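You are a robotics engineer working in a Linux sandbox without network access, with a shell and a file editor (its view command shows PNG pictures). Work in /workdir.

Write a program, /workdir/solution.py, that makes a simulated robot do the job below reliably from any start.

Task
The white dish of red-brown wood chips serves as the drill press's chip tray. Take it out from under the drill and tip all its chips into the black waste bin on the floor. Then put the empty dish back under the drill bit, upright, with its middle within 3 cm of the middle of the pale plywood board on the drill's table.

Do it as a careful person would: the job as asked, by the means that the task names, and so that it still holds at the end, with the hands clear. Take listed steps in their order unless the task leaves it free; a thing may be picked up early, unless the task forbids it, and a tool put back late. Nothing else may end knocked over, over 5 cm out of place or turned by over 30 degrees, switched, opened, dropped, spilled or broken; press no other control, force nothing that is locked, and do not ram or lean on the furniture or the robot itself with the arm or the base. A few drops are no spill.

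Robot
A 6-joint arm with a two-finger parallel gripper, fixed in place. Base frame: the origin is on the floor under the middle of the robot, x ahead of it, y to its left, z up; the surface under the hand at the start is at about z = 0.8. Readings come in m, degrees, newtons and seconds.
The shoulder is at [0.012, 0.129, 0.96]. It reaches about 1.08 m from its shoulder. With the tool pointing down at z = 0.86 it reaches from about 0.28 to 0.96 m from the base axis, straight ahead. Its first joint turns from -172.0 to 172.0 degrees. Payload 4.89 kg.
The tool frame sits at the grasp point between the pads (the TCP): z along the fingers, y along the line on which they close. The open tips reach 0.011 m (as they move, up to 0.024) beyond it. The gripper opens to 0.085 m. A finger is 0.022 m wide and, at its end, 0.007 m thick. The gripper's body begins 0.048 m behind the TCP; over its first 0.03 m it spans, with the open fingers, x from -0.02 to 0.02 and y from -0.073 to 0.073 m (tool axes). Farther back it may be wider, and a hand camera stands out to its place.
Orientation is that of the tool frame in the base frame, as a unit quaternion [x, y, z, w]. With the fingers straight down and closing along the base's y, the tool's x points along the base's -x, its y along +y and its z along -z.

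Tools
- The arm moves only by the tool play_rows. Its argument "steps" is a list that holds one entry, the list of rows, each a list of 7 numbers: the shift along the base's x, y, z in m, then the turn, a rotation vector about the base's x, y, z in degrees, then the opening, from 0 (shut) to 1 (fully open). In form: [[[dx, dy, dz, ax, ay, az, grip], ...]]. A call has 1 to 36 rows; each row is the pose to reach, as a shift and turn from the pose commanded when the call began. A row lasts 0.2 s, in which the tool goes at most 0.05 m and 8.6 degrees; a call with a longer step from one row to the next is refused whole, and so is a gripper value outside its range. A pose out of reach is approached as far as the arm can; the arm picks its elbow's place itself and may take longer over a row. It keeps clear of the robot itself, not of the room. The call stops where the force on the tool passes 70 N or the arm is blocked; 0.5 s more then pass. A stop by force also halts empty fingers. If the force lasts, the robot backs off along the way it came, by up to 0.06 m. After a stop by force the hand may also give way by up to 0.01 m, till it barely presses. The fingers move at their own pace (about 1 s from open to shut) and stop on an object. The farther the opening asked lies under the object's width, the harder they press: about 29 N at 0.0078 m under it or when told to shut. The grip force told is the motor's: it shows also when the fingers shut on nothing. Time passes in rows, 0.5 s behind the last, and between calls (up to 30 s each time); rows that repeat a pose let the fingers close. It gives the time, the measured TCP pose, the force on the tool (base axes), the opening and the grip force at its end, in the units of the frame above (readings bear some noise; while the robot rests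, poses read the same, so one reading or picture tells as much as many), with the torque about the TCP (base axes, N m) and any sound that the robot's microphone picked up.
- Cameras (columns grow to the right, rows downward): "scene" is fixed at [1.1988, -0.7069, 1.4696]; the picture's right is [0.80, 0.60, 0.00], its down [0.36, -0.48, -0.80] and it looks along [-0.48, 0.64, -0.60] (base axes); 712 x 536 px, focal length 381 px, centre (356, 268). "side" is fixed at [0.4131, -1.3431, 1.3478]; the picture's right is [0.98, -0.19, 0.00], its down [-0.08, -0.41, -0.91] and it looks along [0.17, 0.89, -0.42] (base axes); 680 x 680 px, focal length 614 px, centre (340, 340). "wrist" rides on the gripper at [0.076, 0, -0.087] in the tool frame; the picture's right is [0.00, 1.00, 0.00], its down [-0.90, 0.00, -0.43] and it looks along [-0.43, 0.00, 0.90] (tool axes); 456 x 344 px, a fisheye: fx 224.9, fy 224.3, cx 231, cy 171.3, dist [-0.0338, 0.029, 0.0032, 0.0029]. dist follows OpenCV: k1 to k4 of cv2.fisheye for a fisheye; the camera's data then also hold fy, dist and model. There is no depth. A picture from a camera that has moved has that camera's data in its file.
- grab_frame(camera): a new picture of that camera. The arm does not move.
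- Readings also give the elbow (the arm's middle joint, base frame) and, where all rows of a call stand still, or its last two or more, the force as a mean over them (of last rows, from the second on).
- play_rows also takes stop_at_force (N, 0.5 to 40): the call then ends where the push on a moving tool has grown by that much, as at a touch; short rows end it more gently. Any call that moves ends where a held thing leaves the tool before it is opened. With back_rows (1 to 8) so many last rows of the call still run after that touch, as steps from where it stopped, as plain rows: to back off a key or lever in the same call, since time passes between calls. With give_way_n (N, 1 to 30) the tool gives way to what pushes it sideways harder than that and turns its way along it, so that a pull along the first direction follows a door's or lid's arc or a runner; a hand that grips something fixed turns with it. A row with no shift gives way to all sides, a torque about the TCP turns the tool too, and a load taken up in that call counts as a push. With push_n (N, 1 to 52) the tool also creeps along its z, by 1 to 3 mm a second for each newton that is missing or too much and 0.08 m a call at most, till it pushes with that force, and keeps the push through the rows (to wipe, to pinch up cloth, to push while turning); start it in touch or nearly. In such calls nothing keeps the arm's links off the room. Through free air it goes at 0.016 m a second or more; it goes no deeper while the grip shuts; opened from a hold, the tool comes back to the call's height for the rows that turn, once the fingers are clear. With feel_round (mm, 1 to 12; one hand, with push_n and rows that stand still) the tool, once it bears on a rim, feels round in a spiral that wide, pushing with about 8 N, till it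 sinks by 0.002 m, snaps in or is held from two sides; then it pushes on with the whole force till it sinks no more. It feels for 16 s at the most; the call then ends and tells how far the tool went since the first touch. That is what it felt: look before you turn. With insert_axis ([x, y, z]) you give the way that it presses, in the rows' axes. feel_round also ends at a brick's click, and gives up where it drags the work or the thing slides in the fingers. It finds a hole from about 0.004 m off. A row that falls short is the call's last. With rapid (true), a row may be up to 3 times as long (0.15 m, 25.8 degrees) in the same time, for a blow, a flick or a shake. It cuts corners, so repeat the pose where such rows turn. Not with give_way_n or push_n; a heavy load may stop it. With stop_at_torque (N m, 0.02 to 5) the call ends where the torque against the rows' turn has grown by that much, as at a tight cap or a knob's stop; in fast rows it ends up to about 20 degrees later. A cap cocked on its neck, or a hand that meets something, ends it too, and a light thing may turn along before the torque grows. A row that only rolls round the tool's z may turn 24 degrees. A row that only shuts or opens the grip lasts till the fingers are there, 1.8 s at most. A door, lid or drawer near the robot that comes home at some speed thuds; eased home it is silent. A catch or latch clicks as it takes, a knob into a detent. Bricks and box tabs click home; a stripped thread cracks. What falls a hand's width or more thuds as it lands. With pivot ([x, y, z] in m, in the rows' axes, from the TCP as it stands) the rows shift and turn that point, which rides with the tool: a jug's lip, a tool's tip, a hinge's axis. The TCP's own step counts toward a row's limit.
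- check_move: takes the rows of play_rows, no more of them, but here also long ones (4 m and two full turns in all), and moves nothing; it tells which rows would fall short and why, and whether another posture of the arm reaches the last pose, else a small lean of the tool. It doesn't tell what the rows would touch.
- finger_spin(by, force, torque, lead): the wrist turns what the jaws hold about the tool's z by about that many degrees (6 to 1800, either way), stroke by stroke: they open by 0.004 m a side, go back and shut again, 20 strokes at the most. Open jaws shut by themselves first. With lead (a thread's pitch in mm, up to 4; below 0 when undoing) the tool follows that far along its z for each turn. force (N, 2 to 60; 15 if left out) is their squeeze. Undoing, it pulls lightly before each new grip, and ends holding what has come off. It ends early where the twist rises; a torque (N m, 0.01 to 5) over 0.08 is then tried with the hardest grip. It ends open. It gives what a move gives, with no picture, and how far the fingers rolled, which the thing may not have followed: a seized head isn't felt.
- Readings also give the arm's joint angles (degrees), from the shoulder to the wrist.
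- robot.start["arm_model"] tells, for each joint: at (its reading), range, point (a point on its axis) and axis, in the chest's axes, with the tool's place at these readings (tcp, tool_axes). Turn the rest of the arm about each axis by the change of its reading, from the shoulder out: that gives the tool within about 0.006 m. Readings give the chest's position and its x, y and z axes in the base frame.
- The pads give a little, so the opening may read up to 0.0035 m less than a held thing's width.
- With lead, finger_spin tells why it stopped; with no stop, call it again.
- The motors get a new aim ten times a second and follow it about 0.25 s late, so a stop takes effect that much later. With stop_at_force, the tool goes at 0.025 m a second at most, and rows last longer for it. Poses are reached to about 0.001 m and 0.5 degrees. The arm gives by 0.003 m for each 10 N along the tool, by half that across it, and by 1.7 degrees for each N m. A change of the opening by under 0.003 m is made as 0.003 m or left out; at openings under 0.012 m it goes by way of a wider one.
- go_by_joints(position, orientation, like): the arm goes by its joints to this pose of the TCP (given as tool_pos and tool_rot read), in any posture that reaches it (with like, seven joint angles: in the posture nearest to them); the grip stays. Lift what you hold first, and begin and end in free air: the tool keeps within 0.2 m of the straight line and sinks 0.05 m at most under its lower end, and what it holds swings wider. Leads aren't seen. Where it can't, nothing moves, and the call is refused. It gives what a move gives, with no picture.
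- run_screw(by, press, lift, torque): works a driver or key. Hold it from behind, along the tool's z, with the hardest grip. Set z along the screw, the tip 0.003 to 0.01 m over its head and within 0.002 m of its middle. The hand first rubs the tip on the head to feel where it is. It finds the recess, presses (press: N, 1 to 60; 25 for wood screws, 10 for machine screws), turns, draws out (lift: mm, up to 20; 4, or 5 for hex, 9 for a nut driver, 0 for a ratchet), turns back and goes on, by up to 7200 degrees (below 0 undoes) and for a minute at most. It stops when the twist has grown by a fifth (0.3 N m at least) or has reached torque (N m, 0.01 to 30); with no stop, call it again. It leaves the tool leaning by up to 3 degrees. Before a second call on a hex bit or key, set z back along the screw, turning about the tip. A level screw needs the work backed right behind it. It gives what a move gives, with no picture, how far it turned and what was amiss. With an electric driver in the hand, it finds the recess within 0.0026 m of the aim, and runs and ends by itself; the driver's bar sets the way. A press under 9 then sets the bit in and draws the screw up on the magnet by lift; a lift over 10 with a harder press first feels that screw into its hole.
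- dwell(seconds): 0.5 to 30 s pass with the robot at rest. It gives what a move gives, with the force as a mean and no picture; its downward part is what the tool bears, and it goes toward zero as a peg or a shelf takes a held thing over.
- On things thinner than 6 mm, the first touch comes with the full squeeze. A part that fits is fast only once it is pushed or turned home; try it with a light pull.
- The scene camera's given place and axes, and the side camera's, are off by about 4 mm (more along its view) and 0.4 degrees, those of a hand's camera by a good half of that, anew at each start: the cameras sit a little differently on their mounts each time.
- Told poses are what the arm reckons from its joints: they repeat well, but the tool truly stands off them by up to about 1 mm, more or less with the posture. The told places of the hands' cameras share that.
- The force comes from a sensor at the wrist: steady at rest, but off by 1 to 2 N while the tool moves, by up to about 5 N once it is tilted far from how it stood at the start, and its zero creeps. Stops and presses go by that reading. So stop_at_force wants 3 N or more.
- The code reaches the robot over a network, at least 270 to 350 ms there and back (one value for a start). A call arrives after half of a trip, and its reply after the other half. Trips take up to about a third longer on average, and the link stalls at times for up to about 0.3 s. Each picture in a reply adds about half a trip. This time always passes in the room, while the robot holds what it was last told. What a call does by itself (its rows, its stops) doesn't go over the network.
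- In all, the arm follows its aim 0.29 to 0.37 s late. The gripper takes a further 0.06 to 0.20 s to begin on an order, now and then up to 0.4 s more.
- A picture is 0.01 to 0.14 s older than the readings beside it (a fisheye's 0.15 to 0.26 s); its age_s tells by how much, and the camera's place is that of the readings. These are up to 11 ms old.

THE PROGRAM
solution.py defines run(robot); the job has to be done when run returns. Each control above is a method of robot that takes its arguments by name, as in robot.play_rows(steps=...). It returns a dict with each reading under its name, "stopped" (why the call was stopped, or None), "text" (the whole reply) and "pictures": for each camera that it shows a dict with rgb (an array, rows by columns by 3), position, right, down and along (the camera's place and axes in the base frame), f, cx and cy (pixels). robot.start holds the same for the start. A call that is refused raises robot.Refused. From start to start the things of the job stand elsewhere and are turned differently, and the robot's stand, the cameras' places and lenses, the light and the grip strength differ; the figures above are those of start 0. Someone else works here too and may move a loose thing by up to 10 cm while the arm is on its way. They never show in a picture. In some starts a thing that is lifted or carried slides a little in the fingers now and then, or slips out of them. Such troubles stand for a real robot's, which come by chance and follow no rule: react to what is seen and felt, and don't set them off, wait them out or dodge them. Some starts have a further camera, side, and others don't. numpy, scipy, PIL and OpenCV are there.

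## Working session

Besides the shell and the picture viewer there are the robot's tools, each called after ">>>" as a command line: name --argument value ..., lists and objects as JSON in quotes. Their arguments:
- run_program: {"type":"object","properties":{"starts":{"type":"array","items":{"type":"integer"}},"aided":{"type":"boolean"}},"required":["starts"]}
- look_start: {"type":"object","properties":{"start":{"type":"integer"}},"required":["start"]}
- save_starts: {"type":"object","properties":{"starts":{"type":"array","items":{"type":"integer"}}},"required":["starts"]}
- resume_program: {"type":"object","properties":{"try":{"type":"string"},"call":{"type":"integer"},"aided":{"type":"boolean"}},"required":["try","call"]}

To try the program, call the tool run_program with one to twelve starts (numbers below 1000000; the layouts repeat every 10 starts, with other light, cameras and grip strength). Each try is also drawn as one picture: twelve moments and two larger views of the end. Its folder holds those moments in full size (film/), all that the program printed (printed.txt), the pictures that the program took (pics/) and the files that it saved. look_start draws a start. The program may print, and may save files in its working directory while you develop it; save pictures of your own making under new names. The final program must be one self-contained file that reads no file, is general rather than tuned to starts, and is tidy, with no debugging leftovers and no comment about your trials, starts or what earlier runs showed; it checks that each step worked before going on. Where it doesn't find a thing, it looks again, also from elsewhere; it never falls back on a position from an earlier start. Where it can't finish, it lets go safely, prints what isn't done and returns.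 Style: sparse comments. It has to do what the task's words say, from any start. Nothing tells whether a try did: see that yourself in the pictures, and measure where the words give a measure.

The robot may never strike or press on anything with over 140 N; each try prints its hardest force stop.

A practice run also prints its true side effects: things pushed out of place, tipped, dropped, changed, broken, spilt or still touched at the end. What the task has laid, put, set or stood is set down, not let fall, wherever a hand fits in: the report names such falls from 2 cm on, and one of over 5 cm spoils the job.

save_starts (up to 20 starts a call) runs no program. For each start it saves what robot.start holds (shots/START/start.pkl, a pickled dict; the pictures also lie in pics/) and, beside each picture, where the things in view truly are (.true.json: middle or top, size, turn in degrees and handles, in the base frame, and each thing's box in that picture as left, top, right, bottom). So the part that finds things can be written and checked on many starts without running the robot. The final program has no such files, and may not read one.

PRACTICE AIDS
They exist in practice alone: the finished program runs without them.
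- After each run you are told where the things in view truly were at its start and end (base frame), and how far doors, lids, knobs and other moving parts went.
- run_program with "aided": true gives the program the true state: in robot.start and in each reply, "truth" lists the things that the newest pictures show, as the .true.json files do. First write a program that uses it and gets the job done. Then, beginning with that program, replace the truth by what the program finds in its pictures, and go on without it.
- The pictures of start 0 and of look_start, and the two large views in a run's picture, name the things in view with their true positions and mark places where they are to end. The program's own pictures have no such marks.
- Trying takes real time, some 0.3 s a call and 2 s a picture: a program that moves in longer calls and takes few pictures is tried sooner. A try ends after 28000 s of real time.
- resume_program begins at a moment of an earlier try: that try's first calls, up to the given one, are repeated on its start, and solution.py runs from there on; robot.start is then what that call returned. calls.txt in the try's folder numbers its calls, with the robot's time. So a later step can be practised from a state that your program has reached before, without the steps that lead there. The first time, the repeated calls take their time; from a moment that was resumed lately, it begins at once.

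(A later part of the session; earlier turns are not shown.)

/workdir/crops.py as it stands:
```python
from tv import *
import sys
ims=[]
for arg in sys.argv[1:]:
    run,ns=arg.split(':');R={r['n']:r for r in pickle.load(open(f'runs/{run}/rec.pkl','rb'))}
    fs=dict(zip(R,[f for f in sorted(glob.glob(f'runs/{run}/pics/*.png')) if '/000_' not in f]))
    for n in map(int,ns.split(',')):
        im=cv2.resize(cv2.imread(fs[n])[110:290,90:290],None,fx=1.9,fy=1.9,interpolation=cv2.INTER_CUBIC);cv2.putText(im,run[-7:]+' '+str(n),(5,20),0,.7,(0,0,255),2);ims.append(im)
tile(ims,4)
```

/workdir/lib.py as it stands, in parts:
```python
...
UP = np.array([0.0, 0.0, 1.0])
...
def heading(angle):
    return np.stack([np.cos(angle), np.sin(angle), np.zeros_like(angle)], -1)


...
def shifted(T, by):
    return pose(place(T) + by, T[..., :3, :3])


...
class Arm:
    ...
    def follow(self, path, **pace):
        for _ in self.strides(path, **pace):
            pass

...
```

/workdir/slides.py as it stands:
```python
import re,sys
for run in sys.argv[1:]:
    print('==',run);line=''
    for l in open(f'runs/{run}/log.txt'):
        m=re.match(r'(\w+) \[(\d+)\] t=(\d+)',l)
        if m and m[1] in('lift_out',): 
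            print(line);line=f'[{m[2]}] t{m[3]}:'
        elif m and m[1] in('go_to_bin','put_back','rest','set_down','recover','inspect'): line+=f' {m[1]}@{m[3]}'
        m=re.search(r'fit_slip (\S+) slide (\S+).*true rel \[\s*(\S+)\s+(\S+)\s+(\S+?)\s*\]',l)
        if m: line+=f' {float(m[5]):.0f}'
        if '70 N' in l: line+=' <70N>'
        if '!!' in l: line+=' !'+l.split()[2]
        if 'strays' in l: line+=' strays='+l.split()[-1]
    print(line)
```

```bash
cd /workdir && python3 slides.py 010_start3 010_start6 010_start9 010_start7; grep -h "chips_seen" runs/010_*/log.txt | tr -d '\n'; echo; grep -B2 "!! " runs/010_start7/log.txt | grep fit_slip | cut -c1-160; python3 crops.py 010_start3:61,118 010_start6:49,100 010_start9:143,199 010_start7:97,313
```

```text
== 010_start3
 31
[16] t30: 31 31 go_to_bin@38 31 30 30 30 30 31 31 31 put_back@89 30 30 31 31 31 31 31 32 set_down@126 inspect@134 strays=32 31
[68] t149: 30 31 go_to_bin@157 31 31 32 32 32 31 32 go_to_bin@204 31 32 31 31 32 put_back@249 31 31 32 32 set_down@270 inspect@277 strays=0
== 010_start6
 31
[16] t29: 31 31 go_to_bin@38 32 31 31 31 31 put_back@75 31 31 31 31 31 set_down@100 inspect@108 strays=22 31
[56] t122: 31 31 go_to_bin@131 31 31 31 31 30 31 go_to_bin@172 31 32 put_back@202 31 31 31 32 31 set_down@227 inspect@236 strays=0
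== 010_start9
 33
[16] t28: 33 33 go_to_bin@36 33 36 36 35 37 !Slid rest@58 37 set_down@63 33
[79] t147: 34 go_to_bin@151 33 36 36 36 35 put_back@194 36 !Slid rest@199 36 36 set_down@208 32
[119] t241: 32 put_back@245 32 33 33 37 37 36 36 37 set_down@283 inspect@290 strays=12 32
[150] t304: 32 32 go_to_bin@312 32 33 33 33 32 32 32 34 put_back@368 33 33 32 33 34 34 33 34 34 set_down@409 inspect@417 strays=0
== 010_start7
 34
[16] t31: 34 33 go_to_bin@40 34 !Slid rest@45 35 set_down@48 33
[35] t69: 33 34 go_to_bin@77 37 38 38 38 !Slid rest@93 38 set_down@98 32
[68] t133: 33 go_to_bin@137 34 34 34 put_back@168 34 34 35 34 34 35 set_down@197 inspect@205 strays=8 32
[104] t220: 32 34 go_to_bin@228 34 34 35 35 !Slid rest@244 36 39 set_down@252 32
[131] t274: 32 go_to_bin@279 34 34 34 !Slid rest@290 34 34 set_down@298 33
[154] t320: 33 go_to_bin@324 34 39 !Slid rest@333 39 39 set_down@342 33
[175] t363: 33 go_to_bin@368 34 37 48 go_to_bin@398 49 !Slid rest@400 56 set_down@406 32
[201] t427: 33 go_to_bin@431 33 32 42 go_to_bin@462 43 !Slid rest@464 42 set_down@470 33
[227] t492: 36 go_to_bin@496 37 36 40 put_back@527 41 !Slid rest@531 51 set_down@536 32
[259] t568: 33 put_back@572 41 !Slid rest@576 40 set_down@579 32
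[276] t601: 33 put_back@605 32 38 38 42 !Slid rest@621 42 set_down@623 33
[299] t644: 33 34 put_back@652 33 33 set_down@663 inspect@671 strays=0
   [40] chips_seen 0.0000   [90] chips_seen 0.0013   [105] chips_seen 0.0000   [34] chips_seen 0.0000   [76] chips_seen 0.0218   [85] chips_seen 0.0093   [80] chips_seen 0.0000   [187] chips_seen 0.0213   [213] chips_seen 0.0107   [239] chips_seen 0.0000   [97] chips_seen 0.0000   [176] chips_seen 0.0000
   [23] fit_slip 0.44 slide 6.1 [0.  0.9] est rel [  0.3 -36.3  38.8] w 0.0055 true rel [ -1.1 -36.1  34.5] tilt 3 foot 1.029 at [0.62 0.31 1.06]
   [48] fit_slip 0.48 slide 6.4 [0. 0.] est rel [  0.  -36.3  39.1] w 0.0048 true rel [  0.1 -36.3  38. ] tilt 3 foot 0.762 at [ 0.74 -0.05  0.8 ]
   [117] fit_slip 0.32 slide 6.8 [ 2.9 -3.9] est rel [ -1.4 -37.3  37.5] w 0.0053 true rel [ -1.5 -35.9  35. ] tilt 2 foot 0.652 at [ 0.73 -0.07  0.69]
   [140] fit_slip 0.35 slide 6.2 [2. 0.] est rel [  0.  -37.   37.6] w 0.0053 true rel [ -0.  -34.9  33.7] tilt 2 foot 0.614 at [ 0.74 -0.12  0.65]
   [161] fit_slip 0.40 slide 8.1 [0. 0.] est rel [  0.  -36.3  40.8] w 0.0048 true rel [  0.1 -35.   39. ] tilt 2 foot 0.65 at [ 0.73 -0.06  0.69]
   [189] fit_slip 0.46 slide 18.1 [ 0.  -0.9] est rel [ -0.3 -36.3  50.8] w 0.0044 true rel [ -0.6 -35.5  49.4] tilt 2 foot 0.656 at [ 0.74 -0.06  0.7 ]
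   [215] fit_slip 0.43 slide 11.2 [ 0.  -0.8] est rel [ -0.3 -36.3  43.8] w 0.0048 true rel [ -0.4 -35.5  42.8] tilt 1 foot 0.657 at [ 0.73 -0.06  0.7 ]
   [241] fit_slip 0.42 slide 9.3 [ 0.  -0.1] est rel [ -0.  -36.3  42. ] w 0.0048 true rel [  0.  -35.2  41.4] tilt 1 foot 0.816 at [ 0.73 -0.06  0.86]
   [264] fit_slip 0.38 slide 7.1 [-0.9 -0.1] est rel [ -0.  -36.   40.3] w 0.0048 true rel [ -0.4 -34.5  40.6] tilt 2 foot 0.915 at [0.59 0.21 0.96]
   [287] fit_slip 0.25 slide 12.8 [1.1 0.9] est rel [  0.3 -36.7  44.8] w 0.0048 true rel [  0.6 -35.2  42.4] tilt 2 foot 0.987 at [0.62 0.41 1.03]
```

View /workdir/pics/z.png

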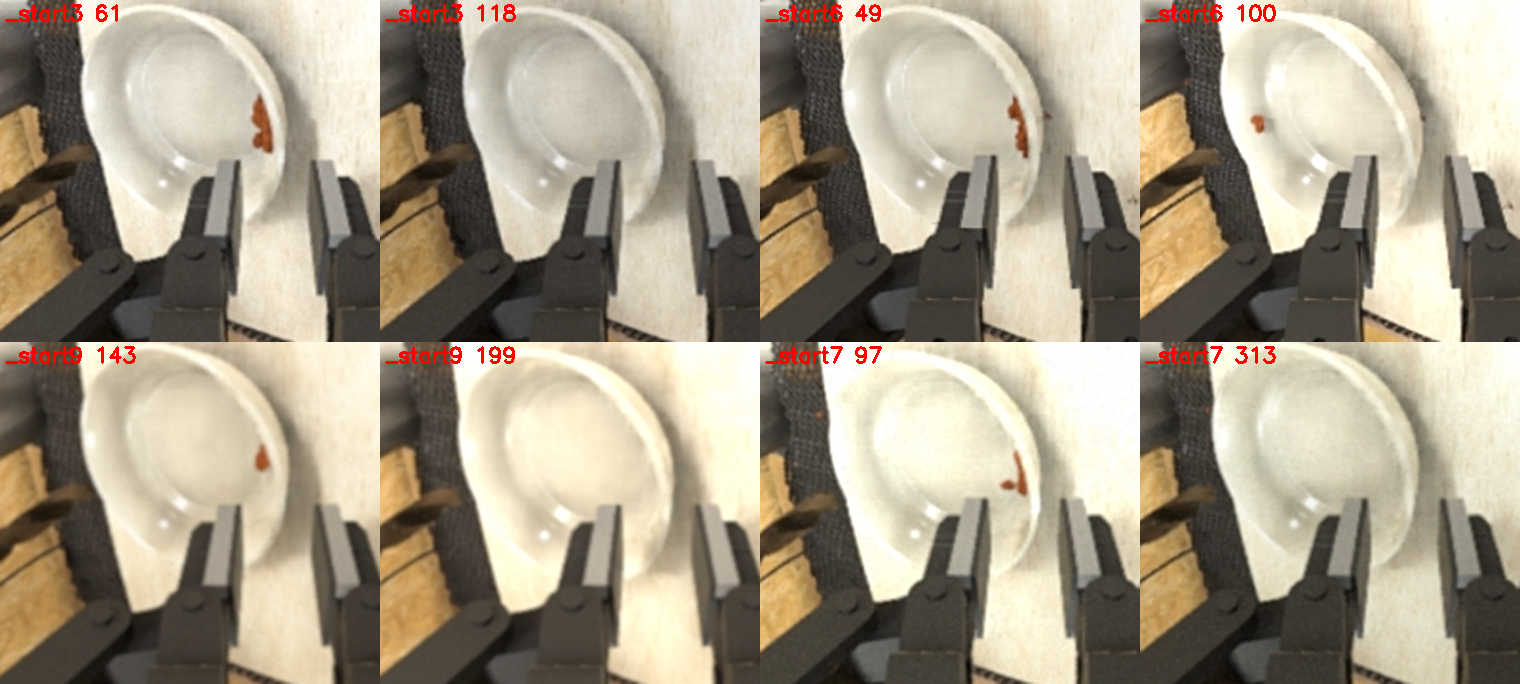

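```bash
cd /workdir && cat lib.py > solution.py && cat >> solution.py <<'E'


def run(robot):
    import types
    r = types.SimpleNamespace(start=robot.start)
    arm = Arm.__new__(Arm); arm.robot, arm.last, arm.opening = robot, robot.start, 0
    def rel():
        g = robot.grab_frame(camera="wrist"); T = arm.pose
        d = [t for t in g["truth"] if t["name"] == "oil dish"][0]
        return "%.0f/%.1f" % (((np.array(d["centre"]) - T[:3, 3]) @ T[:3, :3] * 1000)[2], arm.last["width"] * 1000)
    back = heading(np.radians(45))
    out = [rel(), arm.last["grasp_force"]]
    S = arm.pose
    try:
        arm.follow([shifted(S, 0.01 * UP)], speed=0.03)
        arm.follow([shifted(S, 0.01 * UP - 0.1 * back), shifted(S, 0.05 * UP - 0.2 * back)], speed=0.06)
        out.append(rel()); S = arm.pose
        out.append("still")
        for _ in range(8):
            arm.last = robot.dwell(seconds=15); out.append(rel())
        out.append("moving")
        for k in range(12):
            arm.follow([shifted(S, 0.3 * heading(np.radians(-45))), S, shifted(S, 0.3 * heading(np.radians(-45))), S], seconds=3)
            out.append(rel())
    except Exception as e:
        out.append(repr(e))
    print(*out)
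E
grep -n "" runs/009_start7/calls.txt | sed -n 15,18p; grep -n "" runs/010_start7/calls.txt | sed -n 14,17p
```

```text
15:15 32.4 s play_rows
16:16 33.8 s play_rows
17:17 34.1 s grab_frame
18:18 36.0 s play_rows
14:14 29.1 s play_rows
15:15 30.8 s play_rows
16:16 31.2 s grab_frame
17:17 33.1 s play_rows
```

>>> resume_program --try "009_start7" --call 17 --aided true

```text
start 7: the program ran to its end; ended at 346 s after 68 calls; force stops 0; side effects: oil dish is still touched; picture: runs/011_start7/film.png
truly, at the start (base frame, m): oil dish middle [0.654, 0.568, 0.999], turned -135.0 degrees; waste bin middle [0.665, -0.124, 0.175], turned 160.0 degrees; plywood backer board top [0.69, 0.478, 0.982], turned -45.0 degrees; drill press switch middle [0.643, 0.441, 1.332], turned to -25.0 degrees (shut -25.0, open 25.0)
truly, at the end (base frame, m): oil dish middle [0.513, 0.422, 1.048], turned -147.0 degrees; waste bin middle [0.665, -0.124, 0.175], turned 160.0 degrees; plywood backer board top [0.69, 0.478, 0.982], turned -45.0 degrees; plywood board middle [0.691, 0.476, 0.978], turned -45.0 degrees; grip mat middle [0.707, 0.473, 0.972], its own corners [[0.468, 0.525, 0.972], [0.752, 0.241, 0.972], [0.908, 0.38, 0.972], [0.679, 0.735, 0.972]], 100% lying open; drill press table middle [0.708, 0.487, 0.954], slid to 0.0 (shut 0.0, open 0.04); drill chuck middle [0.707, 0.495, 1.181], turned to 0.0 degrees (shut 0.0, open 360.0); quill lock lever middle [0.646, 0.54, 1.28], turned to 70.0 degrees (shut 0.0, open 70.0); drill press switch middle [0.643, 0.441, 1.332], turned to -25.0 degrees (shut -25.0, open 25.0); drill quill middle [0.707, 0.495, 1.289], slid to 0.0 (shut 0.0, open 0.06); feed handle middle [0.817, 0.455, 1.327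], turned to 0.0 degrees (shut 0.0, open 170.0); long hex key middle [0.503, 0.806, 0.814], turned 33.0 degrees
truly, parts that move: drill press switch turns from -25 (shut) to 25 (open) degrees: -25 at the start, -25 to -25 on the way, -25 at the end; quill lock lever turns from 0 (shut) to 70 (open) degrees: 70 at the start, 70 to 70 on the way, 70 at the end; drill quill slides from 0 (shut) to 60 (open) mm: 0 at the start, 0 to 0 on the way, 0 at the end; drill chuck turns from 0 (shut) to 360 (open) degrees: 0 at the start, 0 to 0 on the way, 0 at the end; feed handle turns from 0 (shut) to 170 (open) degrees: 0 at the start, 0 to 0 on the way, 0 at the end; drill press table slides from 0 (shut) to 40 (open) mm: 0 at the start, 0 to 0 on the way, 0 at the end; table crank turns from 0 (shut) to 1800 (open) degrees: 0 at the start, 0 to 0 on the way, 0 at the end; support roller turns from 0 (shut) to 360 (open) degrees: -0 at the start, -0 to -0 on the way, -0 at the end
28/5.9 25.1 28/5.9 still 28/5.9 28/5.9 28/5.9 28/5.9 28/5.9 28/5.9 28/5.9 28/5.9 moving 29/5.5 29/5.5 29/5.5 29/5.5 29/5.5 29/5.5 30/5.5 29/5.5 29/5.5 28/5.5 29/5.5 29/5.5
```

>>> resume_program --try "010_start7" --call 16 --aided true

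```text
start 7: the program ran to its end; ended at 196 s after 27 calls; force stops 0; side effects: oil dish was dropped, not set down; picture: runs/012_start7/film.png
truly, at the start (base frame, m): oil dish middle [0.654, 0.568, 0.999], turned -135.0 degrees; waste bin middle [0.665, -0.124, 0.175], turned 160.0 degrees; plywood backer board top [0.69, 0.478, 0.982], turned -45.0 degrees; drill press switch middle [0.643, 0.441, 1.332], turned to -25.0 degrees (shut -25.0, open 25.0)
truly, at the end (base frame, m): oil dish middle [0.645, 0.28, 0.817], turned -143.0 degrees; waste bin middle [0.665, -0.124, 0.175], turned 160.0 degrees; plywood backer board top [0.69, 0.478, 0.982], turned -45.0 degrees; plywood board middle [0.691, 0.477, 0.978], turned -45.0 degrees; grip mat middle [0.707, 0.473, 0.972], its own corners [[0.468, 0.525, 0.972], [0.752, 0.241, 0.972], [0.908, 0.38, 0.972], [0.679, 0.735, 0.972]], 100% lying open; drill press table middle [0.708, 0.487, 0.954], slid to 0.0 (shut 0.0, open 0.04); drill chuck middle [0.707, 0.495, 1.181], turned to 0.0 degrees (shut 0.0, open 360.0); drill press switch middle [0.643, 0.441, 1.332], turned to -25.0 degrees (shut -25.0, open 25.0); support roller middle [0.964, 0.208, 0.962], turned to -0.0 degrees (shut 0.0, open 360.0); drill quill middle [0.707, 0.495, 1.289], slid to 0.0 (shut 0.0, open 0.06); quill lock lever middle [0.646, 0.54, 1.28], turned to 70.0 degrees (shut 0.0, open 70.0); feed handle middle [0.817, 0.455, 1.327], turned to 0.0 degrees (shut 0.0, open 170.0)
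truly, parts that move: drill press switch turns from -25 (shut) to 25 (open) degrees: -25 at the start, -25 to -25 on the way, -25 at the end; quill lock lever turns from 0 (shut) to 70 (open) degrees: 70 at the start, 70 to 70 on the way, 70 at the end; drill quill slides from 0 (shut) to 60 (open) mm: 0 at the start, 0 to 0 on the way, 0 at the end; drill chuck turns from 0 (shut) to 360 (open) degrees: 0 at the start, 0 to 0 on the way, 0 at the end; feed handle turns from 0 (shut) to 170 (open) degrees: 0 at the start, 0 to 0 on the way, 0 at the end; drill press table slides from 0 (shut) to 40 (open) mm: 0 at the start, 0 to 0 on the way, 0 at the end; table crank turns from 0 (shut) to 1800 (open) degrees: 0 at the start, 0 to 0 on the way, 0 at the end; support roller turns from 0 (shut) to 360 (open) degrees: -0 at the start, -0 to -0 on the way, -0 at the end
33/6.4 25.2 34/5.9 still 34/5.9 34/5.9 34/5.9 34/5.9 34/5.9 34/5.9 34/5.9 34/5.9 moving 53/4.4 Lost()
```

```bash
cd /workdir && cat build.sh && wc -l src/*.py && cat src/a_base.py && cat src/d_arm.py
```

```text
#!/bin/bash
cd /workdir; cat src/*.py > lib.py
if [ "$1" = final ]; then cp lib.py solution.py; else cat lib.py dev/log.py > solution.py; fi
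python3 -c "import solution"
  136 src/a_base.py
  295 src/b_vision.py
  129 src/c_plan.py
   73 src/d_arm.py
  348 src/e_job.py
  981 total
"""Empties the drill press's chip dish into the waste bin and puts it back under the bit."""
import itertools

import cv2
import numpy as np
from scipy.ndimage import uniform_filter1d
from scipy.optimize import least_squares
from scipy.spatial.transform import Rotation

UP = np.array([0.0, 0.0, 1.0])

DISH_R, DISH_H, DISH_WALL, DISH_LIP = 0.0495, 0.034, 0.003, 0.004
BOARD_L, BOARD_W = 0.326, 0.175
BIN_R, BIN_H = 0.153, 0.351
BENCH_BELOW_BOARD = 0.182

JAW, FINGERTIP = 0.085, 0.024
STRADDLE, SLIM = 0.021, 0.009
LEAN = np.radians(25)
BITE = 0.027  # leaves the chips room to run out under the fingertip
STANDOFF = 0.044
LIFT = 0.010
TIPS = np.radians([133, 150])
DISH_SEEN, HOLD_SEEN, BIN_SEEN = 0.18, 0.14, 0.2
SOME_SLIDE, MUCH_SLIDE = 0.006, 0.012

# Boxes round the fixed parts, from the board's middle: along it, toward the column, up.
FIXTURES = np.array([
    [-2.00, 0.26, -0.43, 0.50, -1.00, -BENCH_BELOW_BOARD],  # bench
    [-0.22, 0.25, -0.14, 0.25, -0.18, 0.00],  # drill table
    [0.35, 0.42, -0.11, 0.11, -1.00, 0.01],  # roller stand
    [-0.04, 0.04, 0.14, 0.23, 0.00, 0.30],  # column
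    [-0.005, 0.005, 0.019, 0.029, 0.057, 0.17],  # bit
    [-0.025, 0.025, 0.00, 0.05, 0.165, 0.27],  # chuck
    [-0.07, 0.07, -0.045, 0.40, 0.26, 0.45],  # head
    [-0.03, 0.02, -0.08, 0.00, 0.30, 0.38],  # switch
    [-0.09, 0.09, -0.09, 0.40, 0.42, 0.56],  # belt cover
    [0.07, 0.17, -0.02, 0.30, 0.18, 0.52],  # feed handle
    [-0.10, -0.06, 0.00, 0.05, 0.26, 0.35],  # quill lock
    [-2.00, 2.00, 0.45, 0.60, -1.00, 1.50],  # wall
])
# Balls round the hand and its camera, in the tool frame: x, y, z, radius.
HAND_BALLS = np.array([
    [0, 0.014, -0.015, 0.015], [0, -0.014, -0.015, 0.015], [0, 0.03, -0.045, 0.018], [0, -0.03, -0.045, 0.018],
    [0, 0.046, -0.07, 0.02], [0, -0.046, -0.07, 0.02], [0, 0, -0.1, 0.042], [0, 0, -0.14, 0.042],
    [0, 0, -0.19, 0.042], [0.08, 0, -0.095, 0.03],
])
LINK_R = 0.055
MAST, MAST_TO_ELBOW = np.array([-0.09, -0.17]), 0.102


class Trouble(Exception):
    """The job can't go on."""


class Slid(Exception):
    """The dish needs a fresh grip."""


class Lost(Exception):
    """The dish has left the fingers."""


# ---------------------------------------------------------------- poses

def heading(angle):
    return np.stack([np.cos(angle), np.sin(angle), np.zeros_like(angle)], -1)


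def azimuth(v):
    return np.arctan2(v[..., 1], v[..., 0])


def wrap(angle):
    return (angle + np.pi) % (2 * np.pi) - np.pi


def turn(axis, angle):
    return Rotation.from_rotvec(np.asarray(axis) * np.asarray(angle)[..., None]).as_matrix()


def pose(p, R=np.eye(3)):
    p = np.asarray(p)
    T = np.zeros(np.broadcast_shapes(p.shape[:-1], R.shape[:-2]) + (4, 4))
    T[..., :3, :3], T[..., :3, 3], T[..., 3, 3] = R, p, 1
    return T


def place(T):
    return T[..., :3, 3]


def shifted(T, by):
    return pose(place(T) + by, T[..., :3, :3])


def apply(T, points):
    return points @ np.swapaxes(T[..., :3, :3], -1, -2) + place(T)[..., None, :]


def rotation_between(A, B):
    return Rotation.from_matrix(B[..., :3, :3] @ np.swapaxes(A[..., :3, :3], -1, -2)).as_rotvec()


def blend(A, B, s):
    s = np.asarray(s)
    return pose(place(A) + s[..., None] * (place(B) - place(A)), turn(rotation_between(A, B), s) @ A[..., :3, :3])


def distance(a, b):
    return np.linalg.norm(a - b, axis=-1)


def step_lengths(path):
    return distance(place(path[1:]), place(path[:-1]))


def leaning(p, facing, lean):
    """The hand at p, its fingers leaning toward facing and closing that way, its camera on the right."""
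    z = np.sin(lean) * heading(facing) - np.cos(lean) * UP
    x = heading(facing - np.pi / 2)
    return pose(p, np.c_[x, np.cross(z, x), z])


def pinch(dish_at, facing):
    """The hand on the near wall of a dish that stands at dish_at."""
    rim = leaning(dish_at - (DISH_R - DISH_WALL / 2) * heading(facing) + DISH_H * UP, facing, LEAN)
    return shifted(rim, (BITE - FINGERTIP) * rim[:3, 2])


def backed(T, distance):
    return shifted(T, -distance * T[:3, 2])


# The dish in the tool frame. Its own frame has the origin under its middle and x away from the fingers.
IDEAL_HOLD = np.linalg.inv(pinch(np.zeros(3), 0.0))


# ---------------------------------------------------------------- moving

def legs(path, speed, spin, seconds):
    """The rows along a path, split into calls of about so many seconds that each start and end gently."""
    turns = np.degrees(np.linalg.norm(rotation_between(path[:-1], path[1:]), axis=1))
    clock = np.r_[0, np.cumsum(np.maximum(step_lengths(path) / speed, turns / spin) + 1e-6)]
    calls = int(np.ceil(clock[-1] / seconds))
    cruise = int(np.ceil(clock[-1] / calls / 0.2))
    ramp = min(4, (cruise + 1) // 2)
    rows = np.arange(1, cruise + ramp + 1)
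    pace = np.minimum(np.minimum(rows, rows[::-1]), ramp + 1)
    for call in range(calls):
        at = np.interp((call + np.cumsum(pace) / pace.sum()) * clock[-1] / calls, clock, np.arange(len(path)))
        index = np.minimum(at.astype(int), len(path) - 2)
        yield blend(path[index], path[index + 1], at - index)


class Arm:
    def __init__(self, robot):
        self.robot, self.last = robot, robot.start
        self.opening = STRADDLE
        self.mount = fit_mount(View(robot.start["pictures"]["wrist"]), self.pose, robot.start["width"])

    @property
    def pose(self):
        return pose(self.last["tool_pos"], Rotation.from_quat(self.last["tool_rot"]).as_matrix())

    @property
    def pinching(self):
        return 0.0025 < self.last["width"] < 0.011

    def play(self, poses, **options):
        here = self.pose
        rows = np.c_[place(poses) - place(here), np.degrees(rotation_between(here, poses)),
                     np.full(len(poses), self.opening / JAW)]
        self.last = self.robot.play_rows(steps=[rows.round(5).tolist()], **options)

    def set_opening(self, opening):
        self.opening = opening
        self.play(self.pose[None])

    def step(self, rows, **options):
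        """Runs one call; tells whether the tool got to its end."""
        self.play(rows, **options)
        if self.opening == 0 and not self.pinching:
            raise Lost
        missed = distance(place(self.pose), place(rows[-1])) > 0.01
        missed |= np.linalg.norm(rotation_between(self.pose, rows[-1])) > np.radians(5)
        return not (self.last["stopped"] or missed)

    def strides(self, path, speed=0.15, spin=30.0, seconds=5.0):
        """Follows the path, and yields after each call."""
        for rows in legs(np.array([self.pose, *path]), speed, spin, seconds):
            if not self.step(rows):
                raise Trouble("the arm was stopped on its way")
            yield

    def follow(self, path, **pace):
        for _ in self.strides(path, **pace):
            pass

    def feel(self, path, speed, force=4.0):
        """Creeps along the path; tells whether something was touched."""
        return not all(self.step(rows, stop_at_force=force) for rows in legs(np.array([self.pose, *path]), speed, 10, 6))

    def picture(self, camera):
        return self.robot.grab_frame(camera=camera)["pictures"][camera]

    def look(self):
        camera = self.picture("wrist")
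        return View({**camera, "position": camera["position"] + self.pose[:3, :3] @ self.mount}, self.pose)
```

```bash
cd /workdir && cat src/e_job.py
```

```text
# ---------------------------------------------------------------- the job

class Job:
    def __init__(self, robot):
        self.robot, self.arm, self.plan = robot, Arm(robot), Planner(robot.start)
        self.board = None
        self.bench_spot = None
        self.dish = self.facing = None
        self.hold, self.slide = None, 0.0
        self.pours = 0
        self.emptied = self.returned = False

    def by_board(self, along, inward, up):
        return apply(self.plan.board, np.array([[along, inward, up]]))[0]

    @property
    def inward(self):
        return azimuth(self.plan.board[:3, 1])

    def way_to(self, goal):
        return self.plan.route(self.arm.pose, goal, self.hold)

    def travel(self, *goals, speed=0.2):
        """Takes the free hand to the first of the goals that the arm can reach; tells whether there was one."""
        for goal in goals:
            way = self.way_to(goal)
            if way is not None and all(self.arm.step(rows) for rows in legs(way, speed, 30.0, 5.0)):
                return True
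            if way is not None and self.arm.last["stopped"]:
                raise Trouble("the arm was stopped on its way")
        return False

    # ------------------------------------------------------------ finding

    def lookouts(self, along, back, up):
        poses = [leaning(self.by_board(along - 0.025, closer - back, up), self.inward, np.radians(lean))
                 for closer in (0, 0.03) for lean in (20, 10, 0)]
        return [T for T in poses if self.plan.room(T[None])[0] > 0.015]

    def scan_poses(self):
        return [leaning(self.plan.origin + 0.47 * heading(angle) + 0.27 * UP, angle, np.radians(8))
                for angle in np.radians([45, 85, 5, -35, -75])]

    def find_board(self):
        """Measures the board from two places; gives the nearer view."""
        _, hint = spot_board(View(self.robot.start["pictures"]["scene"]), self.plan.origin)
        stations = [[T] for T in self.scan_poses()]
        if hint is not None:
            self.plan.board = board_pose(hint)
            stations.insert(0, self.lookouts(0, 0.27, 0.25))
        for goals in stations:
            arrived = self.travel(*goals)
            self.plan.board = None
            if not arrived:
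                continue
            far = self.arm.look()
            score, guess = spot_board(far, self.plan.origin)
            if score < 0.2:
                continue
            guess, agreement = fit_board([far], guess)
            self.plan.board = board_pose(guess)
            if agreement < 0.6 or not self.travel(*self.lookouts(0, 0.2, 0.17)):
                self.plan.board = None
                continue
            near = self.arm.look()
            self.board, agreement = fit_board([far, near], guess)
            if agreement > 0.6:
                self.plan.board = board_pose(self.board)
                spots = [self.by_board(along, -0.32, -BENCH_BELOW_BOARD) for along in (0.15, 0.1, 0.05, 0)]
                self.bench_spot = next((spot for spot in spots if is_bare(far, spot)), None)
                return near
        raise Trouble("the board wasn't found")

    def fixed_views(self):
        return [View(self.arm.picture(name)) for name in self.robot.start["pictures"] if name != "wrist"]

    def find_bin(self):
        score, at = spot_bin(self.fixed_views(), self.plan.origin, 1.2)
        stations = self.scan_poses()[::-1] if self.hold is None else []
        while score < 0.25 and stations:
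            if self.travel(stations.pop(0)):
                score, at = spot_bin([self.arm.look()], self.plan.origin, 1.2)
        if score < 0.25:
            raise Trouble("the bin wasn't found")
        self.plan.bin = at

    def sight_dish(self, view, near, radius):
        """Looks for the standing dish about near, and notes its place if it is there."""
        if self.pours:
            score, at = fit_empty(view, near, radius)
        else:
            score, at = spot_chips(view, near, radius)
            if score < 0.25:
                return False
            score, at = fit_standing(view, at, 0.02)
        if score < DISH_SEEN:
            return False
        self.dish = at
        return True

    def find_dish(self):
        for along in (0, -0.09, 0.09):
            if self.travel(*self.lookouts(along, 0.2, 0.17)):
                if self.sight_dish(self.arm.look(), self.by_board(along, 0, 0), 0.18):
                    self.facing = self.inward
                    return
        raise Trouble("the dish wasn't found")

    # ------------------------------------------------------------ gripping

    def take(self):
        """Comes up to the dish in stages, with a look after each, and grips it."""
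        for stage in range(12):
            grip = self.plan.grip(self.dish, self.facing)
            ready = backed(grip, STANDOFF)
            off = distance(place(self.arm.pose), place(ready))
            if stage and off < 0.005:
                if self.close_on(grip):
                    return
            else:
                perch = shifted(ready, 0.03 * UP - 0.05 * heading(azimuth(grip[:3, 2])))
                if not self.travel(ready if off < 0.085 else perch, speed=0.12):
                    raise Trouble("the hand can't get to the dish")
            view = self.arm.look()
            if not (self.sight_dish(view, self.dish, 0.13 if self.pours else 0.02) or self.sight_dish(view, self.dish, 0.13)):
                self.find_dish()
        raise Trouble("the dish couldn't be gripped")

    def close_on(self, grip):
        """Straddles the rim, then runs the inner pad down the wall, so that no chips get caught behind it."""
        ready, at_rim, outward = backed(grip, STANDOFF), backed(grip, BITE - 0.009), 0.003 * grip[:3, 1]
        if not self.arm.feel([ready, at_rim], 0.025):
            self.arm.set_opening(SLIM)
            if not self.arm.feel([shifted(at_rim, outward), shifted(grip, outward)], 0.012, force=5.0):
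                self.arm.set_opening(0)
                if self.arm.pinching and fit_slip(self.arm.look(), 0.0)[0] > HOLD_SEEN:
                    self.hold, self.slide = IDEAL_HOLD, 0.0
                    return True
            self.arm.set_opening(STRADDLE)
        self.arm.follow([ready], speed=0.04)
        return False

    def check_hold(self, limit):
        """Measures how the dish lies in the fingers; gives the view past it."""
        view = self.arm.look()
        score, slip = fit_slip(view, self.slide)
        if score > HOLD_SEEN:
            self.hold, self.slide = slid_hold(slip), slip[0]
        if self.slide > limit:
            raise Slid
        return View(view.camera, view.tool, self.hold)

    def held_at(self, spot, facing):
        return pose(spot, turn(UP, facing)) @ np.linalg.inv(self.hold)

    def over_table(self):
        return (place(self.arm.pose @ self.hold) - place(self.plan.board)) @ heading(self.inward) > -0.12

    def lift_out(self):
        """Lifts the dish; from the drill's table it is first drawn out low, under the bit."""
        start = self.arm.pose
        self.arm.follow([shifted(start, LIFT * UP)], speed=0.03)
        if self.over_table():
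            depth = (self.dish - place(self.plan.board)) @ heading(self.inward)
            back = heading(self.inward)
            self.arm.follow([shifted(start, LIFT * UP - max(depth + 0.05, 0) * back)], speed=0.06)
            self.check_hold(SOME_SLIDE)
            self.arm.follow([shifted(self.arm.pose, 0.04 * UP - 0.07 * back)], speed=0.08)
        else:
            self.arm.follow([shifted(start, 0.05 * UP)], speed=0.08)
        self.check_hold(SOME_SLIDE)

    def set_down(self, spot, facing):
        """Lowers the dish from just over the spot until it stands, lets go and draws the fingers out."""
        if not self.arm.feel([self.held_at(spot - 0.018 * UP, facing)], 0.008):
            raise Trouble("nothing was felt under the dish")
        self.release(spot[2])

    def release(self, height):
        standing = self.arm.pose @ self.hold
        self.dish, self.facing = np.r_[place(standing)[:2], height], azimuth(standing[:3, 0])
        self.hold = None
        self.arm.set_opening(STRADDLE)
        self.arm.follow([backed(self.arm.pose, STANDOFF - self.slide)], speed=0.04)

    def rest(self):
        """Stands the dish on the nearest free place."""
        here = self.arm.pose @ self.hold
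        along = (place(here) - place(self.plan.board)) @ self.plan.board[:3, 0]
        options = [(self.by_board(np.clip(along, -0.1, 0.1), -0.035, 0), self.inward + offset)
                   for offset in np.radians([0, 30, -30])]
        if self.bench_spot is not None:
            options += [(self.bench_spot, azimuth(here[:3, 0]) + offset) for offset in np.radians(np.arange(0, 360, 20))]

        def effort(option):
            return distance(option[0], place(here)) + 0.05 * abs(wrap(option[1] - azimuth(here[:3, 0])))

        for spot, facing in sorted(options, key=effort):
            fresh = self.plan.room(np.stack([backed(pinch(spot, facing), d) for d in (0, STANDOFF)])).min() > 0.012
            way = self.way_to(self.held_at(spot + 0.02 * UP, facing)) if fresh else None
            if way is not None:
                for _ in self.arm.strides(way, seconds=3):
                    self.check_hold(np.inf)
                self.set_down(spot, facing)
                return
        raise Trouble("no place to stand the dish could be reached")

    def recover(self):
        """After the dish has slipped out: looks for it on the surface below."""
        below = place(self.arm.pose @ self.hold)
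        self.facing = azimuth(self.arm.pose[:3, 2])
        on_table = self.over_table()
        self.hold = None
        self.arm.set_opening(STRADDLE)
        self.arm.follow([backed(self.arm.pose, 0.035)], speed=0.04)
        below[2] = place(self.plan.board)[2] - (0 if on_table else BENCH_BELOW_BOARD)
        if not self.sight_dish(self.arm.look(), below, 0.13):
            self.find_dish()

    # ------------------------------------------------------------ emptying

    def sight_bin(self, view):
        if distance(view.position[:2], self.plan.bin[:2]) > 0.35:
            return False
        score, at = spot_bin([view], self.plan.bin, 0.16)
        if score > BIN_SEEN:
            self.plan.bin = at
        return score > BIN_SEEN

    def go_to_bin(self, angle):
        """Carries the dish over the bin, as the hand camera sees it; gives the poses that tip it there."""
        for _ in range(6):
            aim = self.plan.bin
            way, tip = next(self.plan.pours(self.arm.pose, self.hold, angle), (None, None))
            if way is None:
                raise Trouble("the bin is out of reach")
            for _ in self.arm.strides(way, seconds=1.6):
                seen = self.sight_bin(self.check_hold(SOME_SLIDE))
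                if distance(self.plan.bin, aim) > 0.02:
                    break
            else:
                if seen:
                    return tip
                self.find_bin()
        raise Trouble("the bin wasn't seen under the dish")

    def empty(self):
        for angle in TIPS:
            tip = self.go_to_bin(angle)
            self.arm.follow(tip[:10], speed=0.1, spin=25)
            self.arm.follow(tip[10:], speed=0.1, spin=15)
            self.arm.follow([shifted(tip[-1], 0.012 * (k % 2) * UP) for k in range(1, 9)], speed=0.06)
            self.pours += 1
            self.arm.follow(tip[::-1], speed=0.12)
            view = self.check_hold(np.inf)
            if chips_seen(View(view.camera, view.tool), view.tool @ self.hold) < 0.0003:
                break
        self.emptied = True

    # ------------------------------------------------------------ putting back

    def remeasure_board(self, view):
        board, agreement = fit_board([view], self.board, level=True)
        if agreement > 0.6:
            self.board = board

    def bench_is_nearer(self):
        here = place(self.arm.pose @ self.hold)
        return self.bench_spot is not None and distance(here, self.bench_spot) + 0.12 < distance(here, self.board[:3])

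    def put_back(self):
        facing = self.inward
        way = self.way_to(self.held_at(self.by_board(0, -0.15, 0.05), facing))
        if way is None:
            raise Trouble("no way back to the drill")
        for _ in self.arm.strides(way, seconds=1.6):
            view = self.check_hold(SOME_SLIDE if self.bench_is_nearer() else np.inf)
        self.remeasure_board(view)
        middle = self.board[:3]
        self.arm.follow([self.held_at(middle + LIFT * UP - 0.05 * heading(facing), facing)], speed=0.08)
        self.check_hold(MUCH_SLIDE)
        level = self.held_at(middle + LIFT * UP - 0.05 * heading(facing), facing)
        if self.arm.feel([level, shifted(level, 0.05 * heading(facing))], 0.025, force=6.0):
            self.arm.follow([level], speed=0.04)
            raise Slid
        self.set_down(middle, facing)

    def inspect(self):
        """Whether the dish stands empty on the middle of the board; if so, the hand is left well clear."""
        view = self.arm.look()
        # Chips that were caught behind a pad show only once the fingers have opened.
        if self.sight_dish(view, self.dish, 0.02) and strays_seen(view, pose(self.dish)) > 1:
            self.emptied, self.facing = False, self.facing - np.radians(35)
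            if self.pours < 6:
                return False
        if not self.travel(*self.lookouts(0, 0.2, 0.17)):
            raise Trouble("the hand can't leave the drill")
        view = self.arm.look()
        self.remeasure_board(view)
        if not self.sight_dish(view, self.dish, 0.15):
            self.find_dish()
        return distance(self.dish[:2], self.board[:2]) < 0.017

    def work(self):
        self.arm.set_opening(STRADDLE)
        view = self.find_board()
        self.find_bin()
        self.facing = self.inward
        if not self.sight_dish(view, place(self.plan.board), 0.2):
            self.find_dish()
        for _ in range(16):
            try:
                if self.hold is not None:
                    self.rest()
                self.take()
                self.lift_out()
                if not self.emptied:
                    self.empty()
                self.put_back()
                if self.inspect():
                    self.returned = True
                    return
            except Slid:
                pass
            except Lost:
                self.recover()
        raise Trouble("the dish won't stay in the fingers")

    def give_up(self):
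        if self.hold is not None:
            self.rest()
        self.travel(*self.lookouts(0, 0.27, 0.25))


def run(robot):
    job = Job(robot)
    try:
        job.work()
    except (Trouble, robot.Refused) as trouble:
        left = "the dish isn't back on the middle of the board" if job.emptied else "the chips aren't in the bin"
        print(f"Not done: {left}, as {trouble}.")
        try:
            if job.plan.board is not None:
                job.give_up()
        except (Trouble, Lost, robot.Refused):
            print("The dish couldn't be stood down safely.")
```

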